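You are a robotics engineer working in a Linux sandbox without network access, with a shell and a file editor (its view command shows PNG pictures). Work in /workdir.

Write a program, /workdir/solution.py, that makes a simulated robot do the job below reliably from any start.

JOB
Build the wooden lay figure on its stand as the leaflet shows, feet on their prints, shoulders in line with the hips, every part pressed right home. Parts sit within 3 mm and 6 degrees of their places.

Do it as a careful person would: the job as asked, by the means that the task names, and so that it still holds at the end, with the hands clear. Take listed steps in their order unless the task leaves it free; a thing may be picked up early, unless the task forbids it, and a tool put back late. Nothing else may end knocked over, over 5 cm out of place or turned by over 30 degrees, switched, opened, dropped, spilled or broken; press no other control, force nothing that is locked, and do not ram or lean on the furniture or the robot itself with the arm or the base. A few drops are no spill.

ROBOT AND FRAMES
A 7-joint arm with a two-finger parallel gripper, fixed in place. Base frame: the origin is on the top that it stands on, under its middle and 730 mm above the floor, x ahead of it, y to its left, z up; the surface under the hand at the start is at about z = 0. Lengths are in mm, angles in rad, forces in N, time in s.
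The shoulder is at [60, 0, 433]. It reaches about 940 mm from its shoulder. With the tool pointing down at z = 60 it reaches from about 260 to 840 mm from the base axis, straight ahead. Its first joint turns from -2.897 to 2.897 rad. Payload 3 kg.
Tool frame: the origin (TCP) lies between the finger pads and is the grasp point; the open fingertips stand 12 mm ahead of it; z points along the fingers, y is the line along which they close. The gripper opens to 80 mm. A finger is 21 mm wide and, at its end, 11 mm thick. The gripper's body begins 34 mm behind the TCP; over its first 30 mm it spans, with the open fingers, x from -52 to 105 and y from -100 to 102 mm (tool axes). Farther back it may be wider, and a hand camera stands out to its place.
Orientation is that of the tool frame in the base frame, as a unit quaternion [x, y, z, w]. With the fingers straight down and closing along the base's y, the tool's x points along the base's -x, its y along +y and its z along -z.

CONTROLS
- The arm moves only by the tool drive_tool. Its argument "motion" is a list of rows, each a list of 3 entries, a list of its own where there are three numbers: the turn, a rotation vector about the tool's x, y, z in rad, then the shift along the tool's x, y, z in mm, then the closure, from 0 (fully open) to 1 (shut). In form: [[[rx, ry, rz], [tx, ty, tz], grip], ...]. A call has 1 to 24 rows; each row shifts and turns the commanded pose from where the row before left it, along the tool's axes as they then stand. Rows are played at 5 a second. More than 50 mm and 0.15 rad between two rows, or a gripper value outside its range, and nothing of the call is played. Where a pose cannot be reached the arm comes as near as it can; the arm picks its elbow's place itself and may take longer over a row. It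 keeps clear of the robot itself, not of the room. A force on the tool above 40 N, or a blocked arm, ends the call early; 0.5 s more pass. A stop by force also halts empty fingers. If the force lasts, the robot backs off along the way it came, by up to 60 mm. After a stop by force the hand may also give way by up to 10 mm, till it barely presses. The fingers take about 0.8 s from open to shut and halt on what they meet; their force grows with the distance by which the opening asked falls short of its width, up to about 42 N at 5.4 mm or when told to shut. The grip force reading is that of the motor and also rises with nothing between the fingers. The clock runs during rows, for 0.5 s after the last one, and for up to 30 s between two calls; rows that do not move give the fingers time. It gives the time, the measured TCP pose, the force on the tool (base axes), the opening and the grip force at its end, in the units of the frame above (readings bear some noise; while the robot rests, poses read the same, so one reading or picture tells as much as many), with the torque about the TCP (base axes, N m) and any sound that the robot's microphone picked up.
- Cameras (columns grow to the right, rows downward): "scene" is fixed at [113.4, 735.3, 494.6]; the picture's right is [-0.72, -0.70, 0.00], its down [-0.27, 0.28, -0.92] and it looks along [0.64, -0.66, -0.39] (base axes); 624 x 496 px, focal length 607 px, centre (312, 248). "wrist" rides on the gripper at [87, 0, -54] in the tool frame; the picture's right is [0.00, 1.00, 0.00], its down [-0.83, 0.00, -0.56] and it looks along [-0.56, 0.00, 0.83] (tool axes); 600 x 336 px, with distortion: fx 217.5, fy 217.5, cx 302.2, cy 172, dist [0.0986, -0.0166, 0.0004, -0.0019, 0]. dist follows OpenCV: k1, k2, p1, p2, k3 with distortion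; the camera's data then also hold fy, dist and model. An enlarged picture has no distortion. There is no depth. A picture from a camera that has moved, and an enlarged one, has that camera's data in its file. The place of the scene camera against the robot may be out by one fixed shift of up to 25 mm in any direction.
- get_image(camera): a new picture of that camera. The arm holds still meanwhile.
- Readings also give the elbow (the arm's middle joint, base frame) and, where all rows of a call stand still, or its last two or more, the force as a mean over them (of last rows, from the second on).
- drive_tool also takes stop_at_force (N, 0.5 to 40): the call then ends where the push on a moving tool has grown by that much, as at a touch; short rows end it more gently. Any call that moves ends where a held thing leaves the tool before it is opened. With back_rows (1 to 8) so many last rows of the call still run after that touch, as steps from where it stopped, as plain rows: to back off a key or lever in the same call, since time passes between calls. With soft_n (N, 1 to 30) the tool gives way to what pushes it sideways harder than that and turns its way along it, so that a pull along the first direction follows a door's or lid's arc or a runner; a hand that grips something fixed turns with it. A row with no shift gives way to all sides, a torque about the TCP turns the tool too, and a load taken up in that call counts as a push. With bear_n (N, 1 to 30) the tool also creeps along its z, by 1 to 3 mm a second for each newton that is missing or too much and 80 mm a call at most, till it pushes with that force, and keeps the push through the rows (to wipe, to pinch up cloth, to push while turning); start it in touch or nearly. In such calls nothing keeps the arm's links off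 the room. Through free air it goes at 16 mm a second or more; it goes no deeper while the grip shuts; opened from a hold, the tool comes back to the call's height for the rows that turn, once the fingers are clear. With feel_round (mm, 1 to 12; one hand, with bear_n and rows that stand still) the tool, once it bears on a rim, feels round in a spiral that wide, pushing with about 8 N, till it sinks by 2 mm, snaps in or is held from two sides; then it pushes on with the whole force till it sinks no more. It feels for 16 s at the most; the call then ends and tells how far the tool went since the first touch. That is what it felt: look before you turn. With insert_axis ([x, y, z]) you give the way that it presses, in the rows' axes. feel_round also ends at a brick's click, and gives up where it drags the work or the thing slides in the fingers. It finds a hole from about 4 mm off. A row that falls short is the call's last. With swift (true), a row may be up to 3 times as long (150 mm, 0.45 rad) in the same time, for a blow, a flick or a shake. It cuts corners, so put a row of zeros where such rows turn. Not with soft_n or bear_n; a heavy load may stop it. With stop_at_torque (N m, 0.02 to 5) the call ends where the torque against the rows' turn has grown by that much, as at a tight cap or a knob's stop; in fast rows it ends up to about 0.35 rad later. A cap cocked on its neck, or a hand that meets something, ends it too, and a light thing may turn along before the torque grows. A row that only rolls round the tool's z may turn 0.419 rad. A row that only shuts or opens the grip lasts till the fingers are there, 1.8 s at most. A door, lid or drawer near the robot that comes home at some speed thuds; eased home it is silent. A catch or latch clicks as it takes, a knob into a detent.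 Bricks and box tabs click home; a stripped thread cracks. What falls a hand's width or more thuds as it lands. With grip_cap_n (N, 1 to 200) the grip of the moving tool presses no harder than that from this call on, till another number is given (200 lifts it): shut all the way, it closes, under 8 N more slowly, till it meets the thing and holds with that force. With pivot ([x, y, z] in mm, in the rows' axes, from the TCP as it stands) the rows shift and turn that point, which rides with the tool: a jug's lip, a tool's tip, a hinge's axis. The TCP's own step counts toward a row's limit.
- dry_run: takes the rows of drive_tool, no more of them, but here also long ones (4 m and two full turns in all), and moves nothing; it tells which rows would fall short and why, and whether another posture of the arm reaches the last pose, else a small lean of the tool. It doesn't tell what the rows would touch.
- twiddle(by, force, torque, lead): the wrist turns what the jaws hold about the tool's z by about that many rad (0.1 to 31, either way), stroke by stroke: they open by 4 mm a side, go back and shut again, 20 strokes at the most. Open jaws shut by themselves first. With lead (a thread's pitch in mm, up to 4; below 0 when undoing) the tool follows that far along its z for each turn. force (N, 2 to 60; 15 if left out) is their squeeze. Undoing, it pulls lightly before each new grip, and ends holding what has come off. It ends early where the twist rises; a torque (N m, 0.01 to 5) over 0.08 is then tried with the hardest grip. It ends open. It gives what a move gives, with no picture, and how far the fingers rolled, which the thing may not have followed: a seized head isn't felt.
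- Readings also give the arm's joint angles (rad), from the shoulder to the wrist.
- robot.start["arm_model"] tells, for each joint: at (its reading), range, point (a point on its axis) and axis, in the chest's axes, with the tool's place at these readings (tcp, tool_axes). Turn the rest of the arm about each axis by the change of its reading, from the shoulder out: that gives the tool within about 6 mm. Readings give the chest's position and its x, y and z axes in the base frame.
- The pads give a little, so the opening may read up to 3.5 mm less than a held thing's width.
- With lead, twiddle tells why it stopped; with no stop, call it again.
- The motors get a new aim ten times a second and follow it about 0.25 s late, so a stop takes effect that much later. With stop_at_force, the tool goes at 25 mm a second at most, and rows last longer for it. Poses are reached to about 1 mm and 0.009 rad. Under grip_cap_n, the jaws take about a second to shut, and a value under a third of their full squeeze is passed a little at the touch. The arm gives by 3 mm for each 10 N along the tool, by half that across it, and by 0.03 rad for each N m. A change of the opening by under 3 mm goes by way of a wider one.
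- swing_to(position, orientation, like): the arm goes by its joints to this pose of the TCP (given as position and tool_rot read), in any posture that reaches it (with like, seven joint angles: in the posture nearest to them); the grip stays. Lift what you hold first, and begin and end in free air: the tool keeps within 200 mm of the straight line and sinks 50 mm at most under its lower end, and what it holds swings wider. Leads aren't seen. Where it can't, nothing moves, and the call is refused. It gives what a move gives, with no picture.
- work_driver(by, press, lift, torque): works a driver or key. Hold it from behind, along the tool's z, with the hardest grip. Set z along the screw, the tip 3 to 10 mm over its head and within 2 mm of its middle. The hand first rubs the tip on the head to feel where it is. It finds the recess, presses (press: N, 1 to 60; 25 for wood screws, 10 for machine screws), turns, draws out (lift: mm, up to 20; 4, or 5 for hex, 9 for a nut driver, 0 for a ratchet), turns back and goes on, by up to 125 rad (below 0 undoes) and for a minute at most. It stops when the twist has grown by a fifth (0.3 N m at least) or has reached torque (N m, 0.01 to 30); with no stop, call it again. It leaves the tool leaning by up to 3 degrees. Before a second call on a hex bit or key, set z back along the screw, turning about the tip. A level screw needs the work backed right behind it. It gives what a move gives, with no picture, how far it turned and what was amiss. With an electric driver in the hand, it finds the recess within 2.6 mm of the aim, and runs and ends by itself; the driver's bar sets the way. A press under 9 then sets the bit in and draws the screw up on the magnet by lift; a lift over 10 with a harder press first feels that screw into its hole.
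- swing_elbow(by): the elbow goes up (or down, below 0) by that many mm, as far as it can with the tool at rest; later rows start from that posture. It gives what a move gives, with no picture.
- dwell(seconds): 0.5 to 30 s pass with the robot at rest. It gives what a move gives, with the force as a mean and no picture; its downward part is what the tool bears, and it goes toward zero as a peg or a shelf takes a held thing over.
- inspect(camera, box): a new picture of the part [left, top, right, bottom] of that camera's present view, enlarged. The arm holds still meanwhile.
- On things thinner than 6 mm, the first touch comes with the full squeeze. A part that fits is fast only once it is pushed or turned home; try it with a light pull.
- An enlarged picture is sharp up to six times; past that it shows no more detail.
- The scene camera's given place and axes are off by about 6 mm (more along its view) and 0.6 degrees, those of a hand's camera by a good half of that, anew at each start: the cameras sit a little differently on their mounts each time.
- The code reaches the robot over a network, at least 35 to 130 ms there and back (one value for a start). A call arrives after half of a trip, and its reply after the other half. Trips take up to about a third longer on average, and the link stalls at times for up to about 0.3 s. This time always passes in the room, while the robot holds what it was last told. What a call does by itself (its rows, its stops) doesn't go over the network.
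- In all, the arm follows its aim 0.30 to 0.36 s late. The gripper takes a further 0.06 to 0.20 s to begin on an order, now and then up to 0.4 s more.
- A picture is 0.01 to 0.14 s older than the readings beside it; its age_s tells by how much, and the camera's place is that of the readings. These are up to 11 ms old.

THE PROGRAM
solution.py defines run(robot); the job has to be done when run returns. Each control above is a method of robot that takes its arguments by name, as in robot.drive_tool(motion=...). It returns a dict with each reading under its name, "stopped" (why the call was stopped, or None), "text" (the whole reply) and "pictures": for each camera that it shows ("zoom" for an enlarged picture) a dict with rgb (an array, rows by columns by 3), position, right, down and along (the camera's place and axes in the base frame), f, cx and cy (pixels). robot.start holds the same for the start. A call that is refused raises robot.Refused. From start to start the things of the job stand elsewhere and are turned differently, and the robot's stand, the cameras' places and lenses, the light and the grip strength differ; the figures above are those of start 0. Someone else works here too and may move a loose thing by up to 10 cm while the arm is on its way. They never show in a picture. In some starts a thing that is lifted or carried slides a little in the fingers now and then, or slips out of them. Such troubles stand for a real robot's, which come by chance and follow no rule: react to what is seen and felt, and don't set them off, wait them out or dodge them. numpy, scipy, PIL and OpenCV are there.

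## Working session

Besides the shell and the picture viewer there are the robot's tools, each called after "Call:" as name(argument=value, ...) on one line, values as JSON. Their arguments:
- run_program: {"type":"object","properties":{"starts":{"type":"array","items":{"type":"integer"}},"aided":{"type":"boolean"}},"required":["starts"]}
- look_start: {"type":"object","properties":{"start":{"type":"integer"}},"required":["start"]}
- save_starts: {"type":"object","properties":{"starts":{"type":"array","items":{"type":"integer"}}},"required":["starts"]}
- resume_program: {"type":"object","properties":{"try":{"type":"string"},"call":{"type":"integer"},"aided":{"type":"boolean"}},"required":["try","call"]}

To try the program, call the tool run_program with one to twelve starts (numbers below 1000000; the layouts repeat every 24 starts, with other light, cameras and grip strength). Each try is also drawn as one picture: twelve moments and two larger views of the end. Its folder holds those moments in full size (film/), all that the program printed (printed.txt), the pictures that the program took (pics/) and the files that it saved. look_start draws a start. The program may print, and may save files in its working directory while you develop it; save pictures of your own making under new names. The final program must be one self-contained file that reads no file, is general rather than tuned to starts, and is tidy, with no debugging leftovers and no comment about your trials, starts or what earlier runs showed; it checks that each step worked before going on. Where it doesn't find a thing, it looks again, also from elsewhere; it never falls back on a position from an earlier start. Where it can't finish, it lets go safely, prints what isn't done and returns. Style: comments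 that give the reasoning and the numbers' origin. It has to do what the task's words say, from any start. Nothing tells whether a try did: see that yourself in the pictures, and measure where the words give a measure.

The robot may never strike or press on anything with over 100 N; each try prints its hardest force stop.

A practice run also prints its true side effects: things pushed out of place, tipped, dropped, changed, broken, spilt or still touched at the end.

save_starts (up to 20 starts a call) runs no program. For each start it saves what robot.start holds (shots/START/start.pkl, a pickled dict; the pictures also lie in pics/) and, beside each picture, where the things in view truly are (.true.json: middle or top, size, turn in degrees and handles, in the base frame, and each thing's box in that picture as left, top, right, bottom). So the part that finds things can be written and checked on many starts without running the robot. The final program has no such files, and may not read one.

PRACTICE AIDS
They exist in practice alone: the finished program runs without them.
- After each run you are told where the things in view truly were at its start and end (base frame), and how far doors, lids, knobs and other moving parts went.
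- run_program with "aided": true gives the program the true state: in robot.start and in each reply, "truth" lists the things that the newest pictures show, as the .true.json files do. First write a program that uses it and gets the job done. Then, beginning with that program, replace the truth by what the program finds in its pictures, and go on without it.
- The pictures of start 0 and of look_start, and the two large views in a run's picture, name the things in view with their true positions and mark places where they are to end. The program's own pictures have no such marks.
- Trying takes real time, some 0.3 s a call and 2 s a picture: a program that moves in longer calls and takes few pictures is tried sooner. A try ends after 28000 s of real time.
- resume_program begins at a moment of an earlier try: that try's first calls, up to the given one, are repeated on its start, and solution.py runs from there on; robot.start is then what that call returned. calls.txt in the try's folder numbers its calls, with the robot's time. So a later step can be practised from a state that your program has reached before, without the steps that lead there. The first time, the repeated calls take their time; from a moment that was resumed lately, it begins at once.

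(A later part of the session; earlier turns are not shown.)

Call:
run_program(starts=[1023,1024,1025,1026,1027,1028,1029,1030,1031,1032,1033,1034])

```text
start 1023: the program ran to its end; ended at 1195 s after 739 calls; force stops 0; side effects: none; picture: runs/055_start1023/film.png
truly, at the start (base frame, mm): wooden pelvis middle [289.0, 556.0, 25.0], turned 83.0 degrees; wooden arm middle [238.0, 118.0, 73.0], turned -135.0 degrees; wooden arm middle [307.0, 200.0, 15.0], turned -92.0 degrees; wooden foot middle [187.0, 479.0, 15.0], turned 63.0 degrees; wooden shin middle [471.0, 445.0, 41.0], turned -124.0 degrees; wooden thigh middle [425.0, 653.0, 45.0], turned 144.0 degrees; wooden foot middle [591.0, 407.0, 23.0], turned 20.0 degrees; wooden shin middle [429.0, 418.0, 41.0], turned -29.0 degrees; wooden thigh middle [185.0, 359.0, 45.0], turned 164.0 degrees; waist ball middle [386.0, 222.0, 22.0], turned -147.0 degrees; wooden chest middle [96.0, 253.0, 35.0], turned 27.0 degrees; neck piece middle [223.0, 199.0, 21.0], turned -4.0 degrees; egg-shaped head middle [249.0, 265.0, 20.0], turned 85.0 degrees; figure stand middle [339.0, 339.0, 23.0], turned -135.0 degrees; lay figure work mat middle [332.0, 346.0, 59.0], turned -135.0 degrees
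truly, at the end (base frame, mm): wooden pelvis middle [340.0, 339.0, 187.0], turned -135.0 degrees; wooden arm middle [366.0, 366.0, 213.0], turned 45.0 degrees; wooden arm middle [313.0, 312.0, 213.0], turned -135.0 degrees; wooden foot middle [343.0, 356.0, 43.0], turned -134.0 degrees; wooden shin middle [350.0, 349.0, 81.0], turned 11.0 degrees; wooden thigh middle [350.0, 349.0, 141.0], turned -57.0 degrees; wooden foot middle [322.0, 335.0, 43.0], turned -134.0 degrees; wooden shin middle [329.0, 329.0, 81.0], turned -7.0 degrees; wooden thigh middle [329.0, 329.0, 141.0], turned 153.0 degrees; waist ball middle [340.0, 339.0, 210.0], turned 36.0 degrees; wooden chest middle [340.0, 339.0, 240.0], turned -135.0 degrees; neck piece middle [340.0, 339.0, 271.0], turned 22.0 degrees; egg-shaped head middle [340.0, 339.0, 290.0], turned -68.0 degrees
The figure is built.

start 1024: the program ran to its end; ended at 919 s after 586 calls; force stops 0; side effects: none; picture: runs/055_start1024/film.png
truly, at the start (base frame, mm): wooden pelvis middle [311.0, 238.0, 27.0], turned 84.0 degrees; wooden arm middle [352.0, 115.0, 73.0], turned -180.0 degrees; wooden arm middle [428.0, 115.0, 73.0], turned 0.0 degrees; wooden foot middle [677.0, 311.0, 23.0], turned -93.0 degrees; wooden shin middle [737.0, 373.0, 41.0], turned 80.0 degrees; wooden thigh middle [841.0, 355.0, 45.0], turned -19.0 degrees; wooden foot middle [847.0, 114.0, 23.0], turned -161.0 degrees; wooden shin middle [523.0, 89.0, 41.0], turned -63.0 degrees; wooden thigh middle [818.0, 249.0, 45.0], turned -154.0 degrees; waist ball middle [238.0, 254.0, 14.0], turned 24.0 degrees; wooden chest middle [449.0, 345.0, 35.0], turned -55.0 degrees; neck piece middle [626.0, 369.0, 21.0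], turned 74.0 degrees; egg-shaped head middle [678.0, 64.0, 25.0], turned -163.0 degrees; figure stand middle [580.0, 200.0, 23.0], turned 180.0 degrees; lay figure work mat middle [580.0, 210.0, 59.0], turned -180.0 degrees; lay figure leaflet middle [506.0, -104.0, 133.0], turned -173.0 degrees
truly, at the end (base frame, mm): wooden pelvis middle [581.0, 200.0, 187.0], turned 0.0 degrees; wooden arm middle [543.0, 200.0, 213.0], turned 180.0 degrees; wooden arm middle [619.0, 201.0, 213.0], turned 0.0 degrees; wooden foot middle [566.0, 210.0, 43.0], turned 180.0 degrees; wooden shin middle [566.0, 200.0, 81.0], turned -106.0 degrees; wooden thigh middle [595.0, 200.0, 141.0], turned 131.0 degrees; wooden foot middle [595.0, 210.0, 43.0], turned 179.0 degrees; wooden shin middle [595.0, 200.0, 81.0], turned 139.0 degrees; wooden thigh middle [566.0, 200.0, 141.0], turned 146.0 degrees; waist ball middle [581.0, 200.0, 210.0], turned 13.0 degrees; wooden chest middle [581.0, 200.0, 240.0], turned 180.0 degrees; neck piece middle [581.0, 200.0, 271.0], turned -12.0 degrees; egg-shaped head middle [581.0, 200.0, 290.0], turned -69.0 degrees
Setback: a move was stopped (stopped in row 10: the held thing left the tool; the commanded pose is now the measured one).
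The figure is built.

start 1025: the program ran to its end; ended at 1290 s after 789 calls; force stops 0; side effects: none; picture: runs/055_start1025/film.png
truly, at the start (base frame, mm): wooden pelvis middle [248.0, 161.0, 27.0], turned -156.0 degrees; wooden arm middle [401.0, 245.0, 15.0], turned -85.0 degrees; wooden arm middle [434.0, 172.0, 73.0], turned 45.0 degrees; wooden foot middle [611.0, 631.0, 23.0], turned -121.0 degrees; wooden shin middle [629.0, 285.0, 41.0], turned 19.0 degrees; wooden thigh middle [508.0, 218.0, 45.0], turned 122.0 degrees; wooden foot middle [349.0, 387.0, 23.0], turned -99.0 degrees; wooden shin middle [344.0, 293.0, 41.0], turned -132.0 degrees; wooden thigh middle [683.0, 522.0, 45.0], turned -163.0 degrees; waist ball middle [434.0, 49.0, 17.0], turned 42.0 degrees; wooden chest middle [579.0, 417.0, 35.0], turned 91.0 degrees; neck piece middle [448.0, 426.0, 21.0], turned 178.0 degrees; egg-shaped head middle [602.0, 479.0, 25.0], turned -139.0 degrees; figure stand middle [481.0, 339.0, 23.0], turned -135.0 degrees; lay figure work mat middle [474.0, 346.0, 59.0], turned -135.0 degrees
truly, at the end (base frame, mm): wooden pelvis middle [481.0, 339.0, 187.0], turned -135.0 degrees; wooden arm middle [454.0, 313.0, 213.0], turned -135.0 degrees; wooden arm middle [508.0, 366.0, 213.0], turned 45.0 degrees; wooden foot middle [484.0, 356.0, 43.0], turned -135.0 degrees; wooden shin middle [491.0, 350.0, 81.0], turned -175.0 degrees; wooden thigh middle [471.0, 329.0, 141.0], turned 127.0 degrees; wooden foot middle [464.0, 336.0, 43.0], turned -134.0 degrees; wooden shin middle [471.0, 329.0, 81.0], turned -79.0 degrees; wooden thigh middle [491.0, 350.0, 141.0], turned 25.0 degrees; waist ball middle [481.0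, 339.0, 210.0], turned 115.0 degrees; wooden chest middle [481.0, 339.0, 240.0], turned 45.0 degrees; neck piece middle [481.0, 339.0, 271.0], turned 83.0 degrees; egg-shaped head middle [481.0, 339.0, 291.0], turned 124.0 degrees
Setback: the waist needs another grip.
Setback: the waist isn't as it was seen.
The figure is built.

start 1026: the program ran to its end; ended at 911 s after 573 calls; force stops 0; side effects: none; picture: runs/055_start1026/film.png
truly, at the start (base frame, mm): wooden pelvis middle [340.0, 83.0, 27.0], turned -12.0 degrees; wooden arm middle [402.0, -35.0, 73.0], turned -180.0 degrees; wooden arm middle [478.0, -35.0, 73.0], turned 0.0 degrees; wooden foot middle [825.0, 181.0, 23.0], turned 50.0 degrees; wooden shin middle [734.0, -56.0, 41.0], turned -155.0 degrees; wooden thigh middle [590.0, -61.0, 45.0], turned -39.0 degrees; wooden foot middle [651.0, 135.0, 23.0], turned -91.0 degrees; wooden shin middle [698.0, 241.0, 33.0], turned -29.0 degrees; wooden thigh middle [647.0, -39.0, 45.0], turned 28.0 degrees; waist ball middle [350.0, -99.0, 22.0], turned -58.0 degrees; wooden chest middle [531.0, 207.0, 35.0], turned 67.0 degrees; neck piece middle [343.0, 131.0, 21.0], turned 163.0 degrees; egg-shaped head middle [898.0, 132.0, 25.0], turned 146.0 degrees; figure stand middle [630.0, 50.0, 23.0], turned 180.0 degrees; lay figure work mat middle [630.0, 60.0, 59.0], turned -180.0 degrees
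truly, at the end (base frame, mm): wooden pelvis middle [630.0, 50.0, 187.0], turned 0.0 degrees; wooden arm middle [592.0, 49.0, 213.0], turned -179.0 degrees; wooden arm middle [668.0, 50.0, 213.0], turned 1.0 degrees; wooden foot middle [615.0, 59.0, 43.0], turned -179.0 degrees; wooden shin middle [615.0, 50.0, 81.0], turned 40.0 degrees; wooden thigh middle [615.0, 50.0, 141.0], turned -95.0 degrees; wooden foot middle [644.0, 60.0, 43.0], turned -179.0 degrees; wooden shin middle [644.0, 50.0, 81.0], turned -39.0 degrees; wooden thigh middle [644.0, 50.0, 141.0], turned -18.0 degrees; waist ball middle [630.0, 50.0, 210.0], turned -50.0 degrees; wooden chest middle [630.0, 50.0, 240.0], turned -179.0 degrees; neck piece middle [630.0, 50.0, 271.0], turned 23.0 degrees; egg-shaped head middle [630.0, 50.0, 291.0], turned -134.0 degrees
The figure is built.

start 1027: the program ran to its end; ended at 806 s after 510 calls; force stops 0; side effects: none; picture: runs/055_start1027/film.png
truly, at the start (base frame, mm): wooden pelvis middle [680.0, -8.0, 27.0], turned -69.0 degrees; wooden arm middle [402.0, 15.0, 73.0], turned -180.0 degrees; wooden arm middle [478.0, 15.0, 73.0], turned 0.0 degrees; wooden foot middle [824.0, 297.0, 19.0], turned -158.0 degrees; wooden shin middle [777.0, 267.0, 41.0], turned -143.0 degrees; wooden thigh middle [819.0, 75.0, 45.0], turned 143.0 degrees; wooden foot middle [580.0, 199.0, 23.0], turned 38.0 degrees; wooden shin middle [579.0, 249.0, 41.0], turned -26.0 degrees; wooden thigh middle [890.0, 72.0, 45.0], turned 49.0 degrees; waist ball middle [280.0, 228.0, 14.0], turned -91.0 degrees; wooden chest middle [739.0, 193.0, 35.0], turned 163.0 degrees; neck piece middle [378.0, 243.0, 21.0], turned 105.0 degrees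; egg-shaped head middle [515.0, -38.0, 25.0], turned 65.0 degrees; figure stand middle [630.0, 100.0, 23.0], turned 180.0 degrees; lay figure work mat middle [630.0, 110.0, 59.0], turned -180.0 degrees
truly, at the end (base frame, mm): wooden pelvis middle [630.0, 100.0, 187.0], turned 0.0 degrees; wooden arm middle [592.0, 100.0, 213.0], turned 179.0 degrees; wooden arm middle [668.0, 99.0, 213.0], turned -1.0 degrees; wooden foot middle [645.0, 109.0, 43.0], turned 179.0 degrees; wooden shin middle [645.0, 100.0, 81.0], turned 24.0 degrees; wooden thigh middle [645.0, 100.0, 141.0], turned -27.0 degrees; wooden foot middle [616.0, 109.0, 43.0], turned 180.0 degrees; wooden shin middle [616.0, 100.0, 81.0], turned 51.0 degrees; wooden thigh middle [616.0, 100.0, 141.0], turned -116.0 degrees; waist ball middle [630.0, 100.0, 210.0], turned 28.0 degrees; wooden chest middle [630.0, 100.0, 240.0], turned 179.0 degrees; neck piece middle [630.0, 100.0, 271.0], turned -144.0 degrees; egg-shaped head middle [630.0, 100.0, 291.0], turned -57.0 degrees; lay figure leaflet middle [615.0, -197.0, 133.0], turned 175.0 degrees; figure stand middle [630.0, 100.0, 23.0], turned -180.0 degrees; lay figure work mat middle [630.0, 110.0, 59.0], turned -180.0 degrees
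The figure is built.

start 1028: the simulator could not run this start; take another

start 1029: the program ran to its end; ended at 879 s after 591 calls; force stops 0; side effects: none; picture: runs/055_start1029/film.png
truly, at the start (base frame, mm): wooden pelvis middle [531.0, -432.0, 27.0], turned 140.0 degrees; wooden arm middle [260.0, -238.0, 73.0], turned 135.0 degrees; wooden arm middle [313.0, -292.0, 73.0], turned -45.0 degrees; wooden foot middle [520.0, -246.0, 23.0], turned 59.0 degrees; wooden shin middle [603.0, -362.0, 41.0], turned -154.0 degrees; wooden thigh middle [605.0, -305.0, 45.0], turned 146.0 degrees; wooden foot middle [584.0, -603.0, 23.0], turned 171.0 degrees; wooden shin middle [355.0, -414.0, 41.0], turned 66.0 degrees; wooden thigh middle [317.0, -362.0, 45.0], turned -65.0 degrees; waist ball middle [407.0, -266.0, 22.0], turned -49.0 degrees; wooden chest middle [658.0, -441.0, 35.0], turned 104.0 degrees; neck piece middle [328.0, -254.0, 21.0], turned -79.0 degrees; egg-shaped head middle [591.0, -249.0, 25.0], turned -126.0 degrees; figure stand middle [481.0, -339.0, 23.0], turned 135.0 degrees; lay figure work mat middle [488.0, -332.0, 59.0], turned 135.0 degrees
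truly, at the end (base frame, mm): wooden pelvis middle [480.0, -339.0, 187.0], turned 135.0 degrees; wooden arm middle [454.0, -312.0, 213.0], turned 134.0 degrees; wooden arm middle [507.0, -366.0, 213.0], turned -45.0 degrees; wooden foot middle [497.0, -342.0, 43.0], turned 135.0 degrees; wooden shin middle [470.0, -329.0, 81.0], turned -102.0 degrees; wooden thigh middle [470.0, -328.0, 141.0], turned -68.0 degrees; wooden foot middle [477.0, -322.0, 43.0], turned 134.0 degrees; wooden shin middle [491.0, -349.0, 81.0], turned -21.0 degrees; wooden thigh middle [491.0, -349.0, 141.0], turned -68.0 degrees; waist ball middle [480.0, -339.0, 210.0], turned -80.0 degrees; wooden chest middle [480.0, -339.0, 240.0], turned -46.0 degrees; neck piece middle [480.0, -339.0, 271.0], turned -174.0 degrees; egg-shaped head middle [480.0, -339.0, 291.0], turned 128.0 degrees
The figure is built.

start 1030: the program ran to its end; ended at 1022 s after 634 calls; force stops 0; side effects: none; picture: runs/055_start1030/film.png
truly, at the start (base frame, mm): wooden pelvis middle [776.0, 185.0, 27.0], turned -93.0 degrees; wooden arm middle [352.0, 15.0, 73.0], turned -180.0 degrees; wooden arm middle [428.0, 15.0, 73.0], turned 0.0 degrees; wooden foot middle [605.0, 233.0, 23.0], turned 110.0 degrees; wooden shin middle [672.0, 44.0, 41.0], turned 51.0 degrees; wooden thigh middle [737.0, 112.0, 45.0], turned 58.0 degrees; wooden foot middle [515.0, 299.0, 15.0], turned -4.0 degrees; wooden shin middle [879.0, 59.0, 41.0], turned 139.0 degrees; wooden thigh middle [629.0, -21.0, 45.0], turned 70.0 degrees; waist ball middle [461.0, 194.0, 22.0], turned 120.0 degrees; wooden chest middle [678.0, 257.0, 35.0], turned -114.0 degrees; neck piece middle [394.0,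 81.0, 21.0], turned -5.0 degrees; egg-shaped head middle [812.0, 77.0, 25.0], turned -176.0 degrees; lay figure leaflet middle [659.0, -185.0, 133.0], turned 180.0 degrees; figure stand middle [580.0, 100.0, 23.0], turned 180.0 degrees; lay figure work mat middle [580.0, 110.0, 59.0], turned -180.0 degrees
truly, at the end (base frame, mm): wooden pelvis middle [581.0, 100.0, 187.0], turned -180.0 degrees; wooden arm middle [543.0, 99.0, 213.0], turned -179.0 degrees; wooden arm middle [619.0, 100.0, 213.0], turned 1.0 degrees; wooden foot middle [566.0, 109.0, 43.0], turned -180.0 degrees; wooden shin middle [595.0, 100.0, 81.0], turned -115.0 degrees; wooden thigh middle [595.0, 100.0, 141.0], turned 123.0 degrees; wooden foot middle [595.0, 109.0, 43.0], turned -179.0 degrees; wooden shin middle [566.0, 100.0, 81.0], turned -37.0 degrees; wooden thigh middle [566.0, 99.0, 141.0], turned 81.0 degrees; waist ball middle [581.0, 100.0, 210.0], turned 127.0 degrees; wooden chest middle [581.0, 99.0, 240.0], turned -179.0 degrees; neck piece middle [581.0, 99.0, 271.0], turned 156.0 degrees; egg-shaped head middle [580.0, 99.0, 291.0], turned -66.0 degrees; figure stand middle [581.0, 100.0, 23.0], turned -180.0 degrees
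Setback: a carry was stopped (stopped in row 16: the held thing left the tool; the commanded pose is now the measured one).
The figure is built.

start 1031: the program ran to its end; ended at 929 s after 607 calls; force stops 0; side effects: none; picture: runs/055_start1031/film.png
truly, at the start (base frame, mm): wooden pelvis middle [696.0, 146.0, 27.0], turned -114.0 degrees; wooden arm middle [302.0, 15.0, 73.0], turned -180.0 degrees; wooden arm middle [378.0, 15.0, 73.0], turned 0.0 degrees; wooden foot middle [762.0, 272.0, 23.0], turned 90.0 degrees; wooden shin middle [653.0, 223.0, 41.0], turned 62.0 degrees; wooden thigh middle [747.0, -9.0, 45.0], turned 161.0 degrees; wooden foot middle [812.0, 180.0, 23.0], turned -110.0 degrees; wooden shin middle [423.0, 249.0, 41.0], turned 90.0 degrees; wooden thigh middle [423.0, 107.0, 45.0], turned 73.0 degrees; waist ball middle [345.0, 303.0, 14.0], turned 61.0 degrees; wooden chest middle [172.0, 103.0, 27.0], turned -170.0 degrees; neck piece middle [403.0, 301.0, 13.0], turned -119.0 degrees; egg-shaped head middle [638.0, 183.0, 25.0], turned 11.0 degrees
truly, at the end (base frame, mm): wooden pelvis middle [530.0, 99.0, 187.0], turned 0.0 degrees; wooden arm middle [492.0, 99.0, 213.0], turned 180.0 degrees; wooden arm middle [568.0, 99.0, 213.0], turned 0.0 degrees; wooden foot middle [516.0, 109.0, 43.0], turned -180.0 degrees; wooden shin middle [545.0, 99.0, 81.0], turned -45.0 degrees; wooden thigh middle [516.0, 99.0, 141.0], turned -155.0 degrees; wooden foot middle [544.0, 109.0, 43.0], turned -179.0 degrees; wooden shin middle [516.0, 99.0, 81.0], turned 68.0 degrees; wooden thigh middle [545.0, 99.0, 141.0], turned 1.0 degrees; waist ball middle [530.0, 99.0, 210.0], turned 72.0 degrees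; wooden chest middle [530.0, 99.0, 240.0], turned 180.0 degrees; neck piece middle [530.0, 99.0, 271.0], turned 137.0 degrees; egg-shaped head middle [530.0, 99.0, 291.0], turned -41.0 degrees; lay figure leaflet middle [456.0, -209.0, 133.0], turned 179.0 degrees; figure stand middle [530.0, 99.0, 23.0], turned -180.0 degrees
Setback: a carry was stopped (stopped in row 7: the held thing left the tool; the commanded pose is now the measured one).
The figure is built.

start 1032: the program ran to its end; ended at 1161 s after 712 calls; force stops 0; side effects: none; picture: runs/055_start1032/film.png
truly, at the start (base frame, mm): wooden pelvis middle [754.0, 234.0, 27.0], turned 65.0 degrees; wooden arm middle [402.0, 15.0, 73.0], turned -180.0 degrees; wooden arm middle [478.0, 15.0, 73.0], turned 0.0 degrees; wooden foot middle [758.0, -22.0, 23.0], turned 158.0 degrees; wooden shin middle [678.0, 221.0, 41.0], turned -148.0 degrees; wooden thigh middle [784.0, 130.0, 45.0], turned 125.0 degrees; wooden foot middle [735.0, 92.0, 23.0], turned 71.0 degrees; wooden shin middle [573.0, 302.0, 33.0], turned -60.0 degrees; wooden thigh middle [641.0, 268.0, 45.0], turned 131.0 degrees; waist ball middle [439.0, 60.0, 22.0], turned -40.0 degrees; wooden chest middle [501.0, 203.0, 35.0], turned -27.0 degrees; neck piece middle [392.0, 72.0, 21.0], turned -83.0 degrees; egg-shaped head middle [872.0, 150.0, 25.0], turned 70.0 degrees; lay figure leaflet middle [559.0, -201.0, 133.0], turned 178.0 degrees
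truly, at the end (base frame, mm): wooden pelvis middle [631.0, 100.0, 187.0], turned 0.0 degrees; wooden arm middle [592.0, 100.0, 213.0], turned -180.0 degrees; wooden arm middle [669.0, 100.0, 213.0], turned 0.0 degrees; wooden foot middle [645.0, 110.0, 43.0], turned 180.0 degrees; wooden shin middle [645.0, 100.0, 81.0], turned 89.0 degrees; wooden thigh middle [645.0, 100.0, 141.0], turned 83.0 degrees; wooden foot middle [616.0, 110.0, 43.0], turned -179.0 degrees; wooden shin middle [616.0, 100.0, 81.0], turned 131.0 degrees; wooden thigh middle [616.0, 100.0, 141.0], turned -84.0 degrees; waist ball middle [631.0, 100.0, 210.0], turned -80.0 degrees; wooden chest middle [631.0, 100.0, 240.0], turned 0.0 degrees; neck piece middle [631.0, 100.0, 271.0], turned 157.0 degrees; egg-shaped head middle [630.0, 100.0, 290.0], turned 91.0 degrees; lay figure leaflet middle [559.0, -201.0, 133.0], turned 178.0 degrees; figure stand middle [630.0, 100.0, 23.0], turned -180.0 degrees; lay figure work mat middle [630.0, 110.0, 59.0], turned -180.0 degrees
Setback: a carry was stopped (stopped in row 3: the held thing left the tool; the commanded pose is now the measured one).
The figure is built.

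start 1033: the program ran to its end; ended at 964 s after 588 calls; force stops 0; side effects: none; picture: runs/055_start1033/film.png
truly, at the start (base frame, mm): wooden pelvis middle [276.0, 198.0, 27.0], turned -125.0 degrees; wooden arm middle [380.0, 118.0, 73.0], turned -135.0 degrees; wooden arm middle [434.0, 172.0, 73.0], turned 45.0 degrees; wooden foot middle [656.0, 589.0, 23.0], turned 4.0 degrees; wooden shin middle [400.0, 426.0, 41.0], turned -18.0 degrees; wooden thigh middle [360.0, 365.0, 45.0], turned 32.0 degrees; wooden foot middle [441.0, 596.0, 8.0], turned -37.0 degrees; wooden shin middle [619.0, 525.0, 41.0], turned -145.0 degrees; wooden thigh middle [775.0, 445.0, 45.0], turned 166.0 degrees; waist ball middle [542.0, 204.0, 22.0], turned -19.0 degrees; wooden chest middle [310.0, 119.0, 35.0], turned -102.0 degrees; neck piece middle [351.0, 52.0, 21.0], turned -175.0 degrees; egg-shaped head middle [455.0, 440.0, 25.0], turned -176.0 degrees; figure stand middle [481.0, 339.0, 23.0], turned -135.0 degrees; lay figure work mat middle [474.0, 346.0, 59.0], turned -135.0 degrees; lay figure leaflet middle [675.0, 109.0, 133.0], turned -139.0 degrees
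truly, at the end (base frame, mm): wooden pelvis middle [481.0, 339.0, 187.0], turned -135.0 degrees; wooden arm middle [455.0, 312.0, 213.0], turned -135.0 degrees; wooden arm middle [508.0, 366.0, 213.0], turned 45.0 degrees; wooden foot middle [485.0, 356.0, 43.0], turned -136.0 degrees; wooden shin middle [471.0, 329.0, 81.0], turned -45.0 degrees; wooden thigh middle [492.0, 349.0, 141.0], turned 133.0 degrees; wooden foot middle [465.0, 336.0, 43.0], turned -137.0 degrees; wooden shin middle [492.0, 349.0, 81.0], turned 38.0 degrees; wooden thigh middle [471.0, 329.0, 141.0], turned -18.0 degrees; waist ball middle [481.0, 339.0, 210.0], turned -27.0 degrees; wooden chest middle [481.0, 339.0, 240.0], turned 45.0 degrees; neck piece middle [481.0, 339.0, 271.0], turned -52.0 degrees; egg-shaped head middle [481.0, 339.0, 291.0], turned 102.0 degrees; figure stand middle [481.0, 339.0, 23.0], turned -135.0 degrees; lay figure work mat middle [474.0, 346.0, 59.0], turned -135.0 degrees; lay figure leaflet middle [675.0, 109.0, 133.0], turned -139.0 degrees
The figure is built.

start 1034: the program ran to its end; ended at 1051 s after 646 calls; force stops 0; side effects: none; picture: runs/055_start1034/film.png
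truly, at the start (base frame, mm): wooden pelvis middle [251.0, 113.0, 24.0], turned 109.0 degrees; wooden arm middle [309.0, 189.0, 73.0], turned -135.0 degrees; wooden arm middle [423.0, 205.0, 14.0], turned 114.0 degrees; wooden foot middle [550.0, 674.0, 23.0], turned 138.0 degrees; wooden shin middle [371.0, 563.0, 41.0], turned -142.0 degrees; wooden thigh middle [653.0, 565.0, 45.0], turned -164.0 degrees; wooden foot middle [178.0, 424.0, 23.0], turned -82.0 degrees; wooden shin middle [407.0, 549.0, 41.0], turned -66.0 degrees; wooden thigh middle [502.0, 590.0, 45.0], turned -68.0 degrees; waist ball middle [242.0, 444.0, 22.0], turned 147.0 degrees; wooden chest middle [169.0, 303.0, 35.0], turned -7.0 degrees; neck piece middle [233.0, 335.0, 21.0], turned -35.0 degrees; egg-shaped head middle [272.0, 501.0, 25.0], turned 178.0 degrees; figure stand middle [410.0, 410.0, 23.0], turned -135.0 degrees; lay figure work mat middle [403.0, 417.0, 59.0], turned -135.0 degrees
truly, at the end (base frame, mm): wooden pelvis middle [410.0, 410.0, 187.0], turned 44.0 degrees; wooden arm middle [383.0, 384.0, 213.0], turned -136.0 degrees; wooden arm middle [437.0, 437.0, 213.0], turned 44.0 degrees; wooden foot middle [413.0, 427.0, 43.0], turned -134.0 degrees; wooden shin middle [400.0, 400.0, 81.0], turned 40.0 degrees; wooden thigh middle [420.0, 421.0, 141.0], turned 18.0 degrees; wooden foot middle [393.0, 407.0, 43.0], turned -135.0 degrees; wooden shin middle [420.0, 421.0, 81.0], turned 52.0 degrees; wooden thigh middle [400.0, 400.0, 141.0], turned 109.0 degrees; waist ball middle [410.0, 410.0, 210.0], turned -174.0 degrees; wooden chest middle [410.0, 410.0, 240.0], turned 44.0 degrees; neck piece middle [410.0, 410.0, 271.0], turned -21.0 degrees; egg-shaped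 head middle [410.0, 411.0, 291.0], turned 89.0 degrees; figure stand middle [410.0, 410.0, 23.0], turned -135.0 degrees; lay figure work mat middle [403.0, 417.0, 59.0], turned -135.0 degrees
The figure is built.
```

View /workdir/runs/055_start1030/film.png

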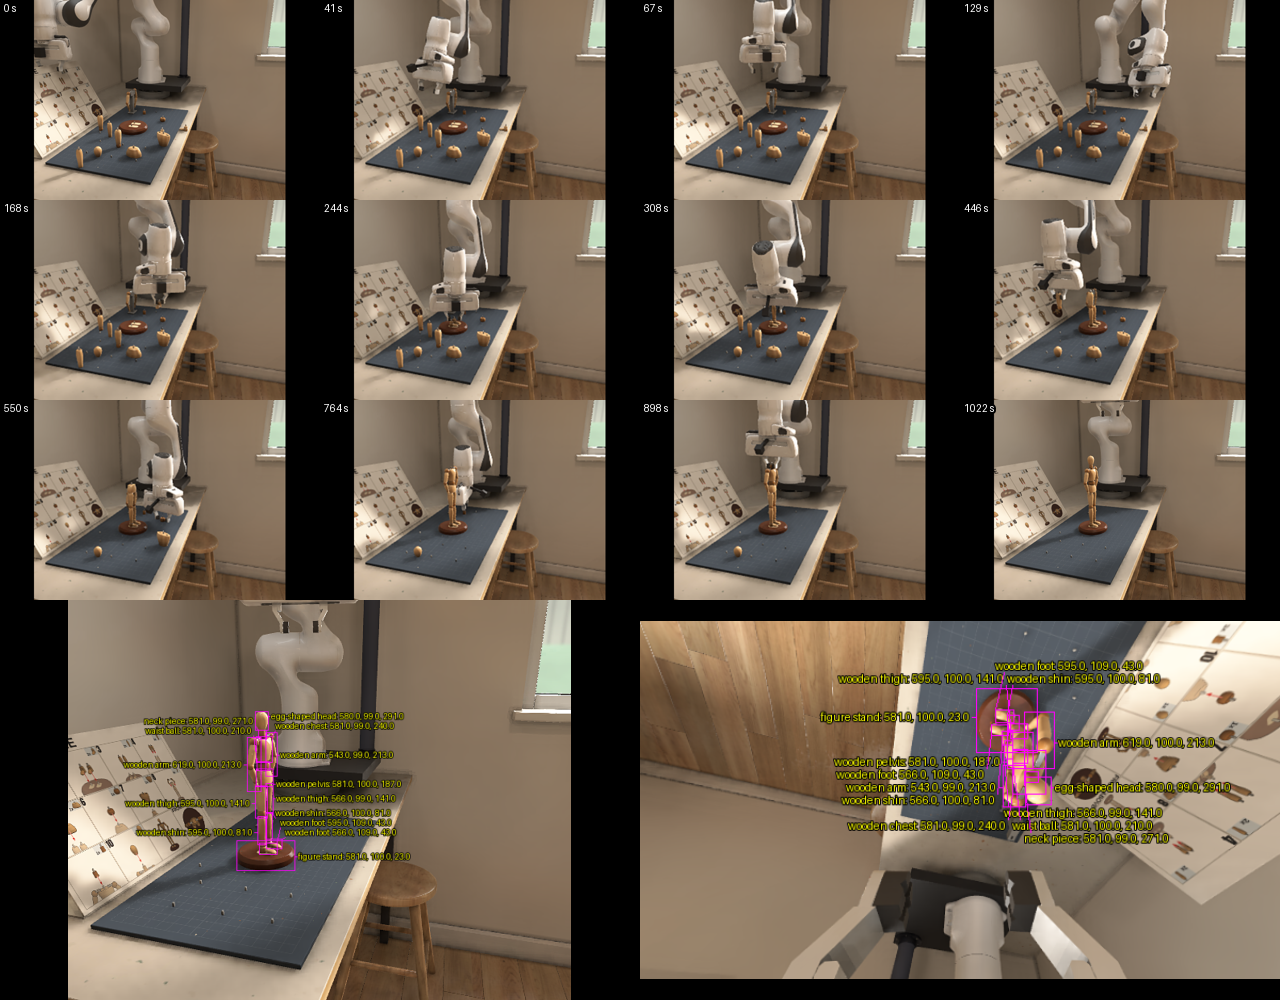

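```bash
cd /workdir; ls runs/055_start1030 runs/055_start1030/film; for s in 1024 1025 1030 1031 1032; do echo == $s; cat runs/055_start$s/printed.txt; grep -n -i -E "left the tool|thud" runs/055_start$s/calls.txt | cut -c1-260 | head; done; cat src/*.py | cmp - solution.py && echo same
```

```text
runs/055_start1030:
calls.txt
film
film.png
pics
printed.txt
solution.py

runs/055_start1030/film:
00_0s.png
01_41s.png
02_67s.png
03_129s.png
04_168s.png
05_244s.png
06_308s.png
07_446s.png
08_550s.png
09_764s.png
10_898s.png
11_1022s.png
== 1024
Setback: a move was stopped (stopped in row 10: the held thing left the tool; the commanded pose is now the measured one).
The figure is built.
== 1025
Setback: the waist needs another grip.
Setback: the waist isn't as it was seen.
The figure is built.
== 1030
Setback: a carry was stopped (stopped in row 16: the held thing left the tool; the commanded pose is now the measured one).
The figure is built.
== 1031
Setback: a carry was stopped (stopped in row 7: the held thing left the tool; the commanded pose is now the measured one).
The figure is built.
== 1032
Setback: a carry was stopped (stopped in row 3: the held thing left the tool; the commanded pose is now the measured one).
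The figure is built.
same
```

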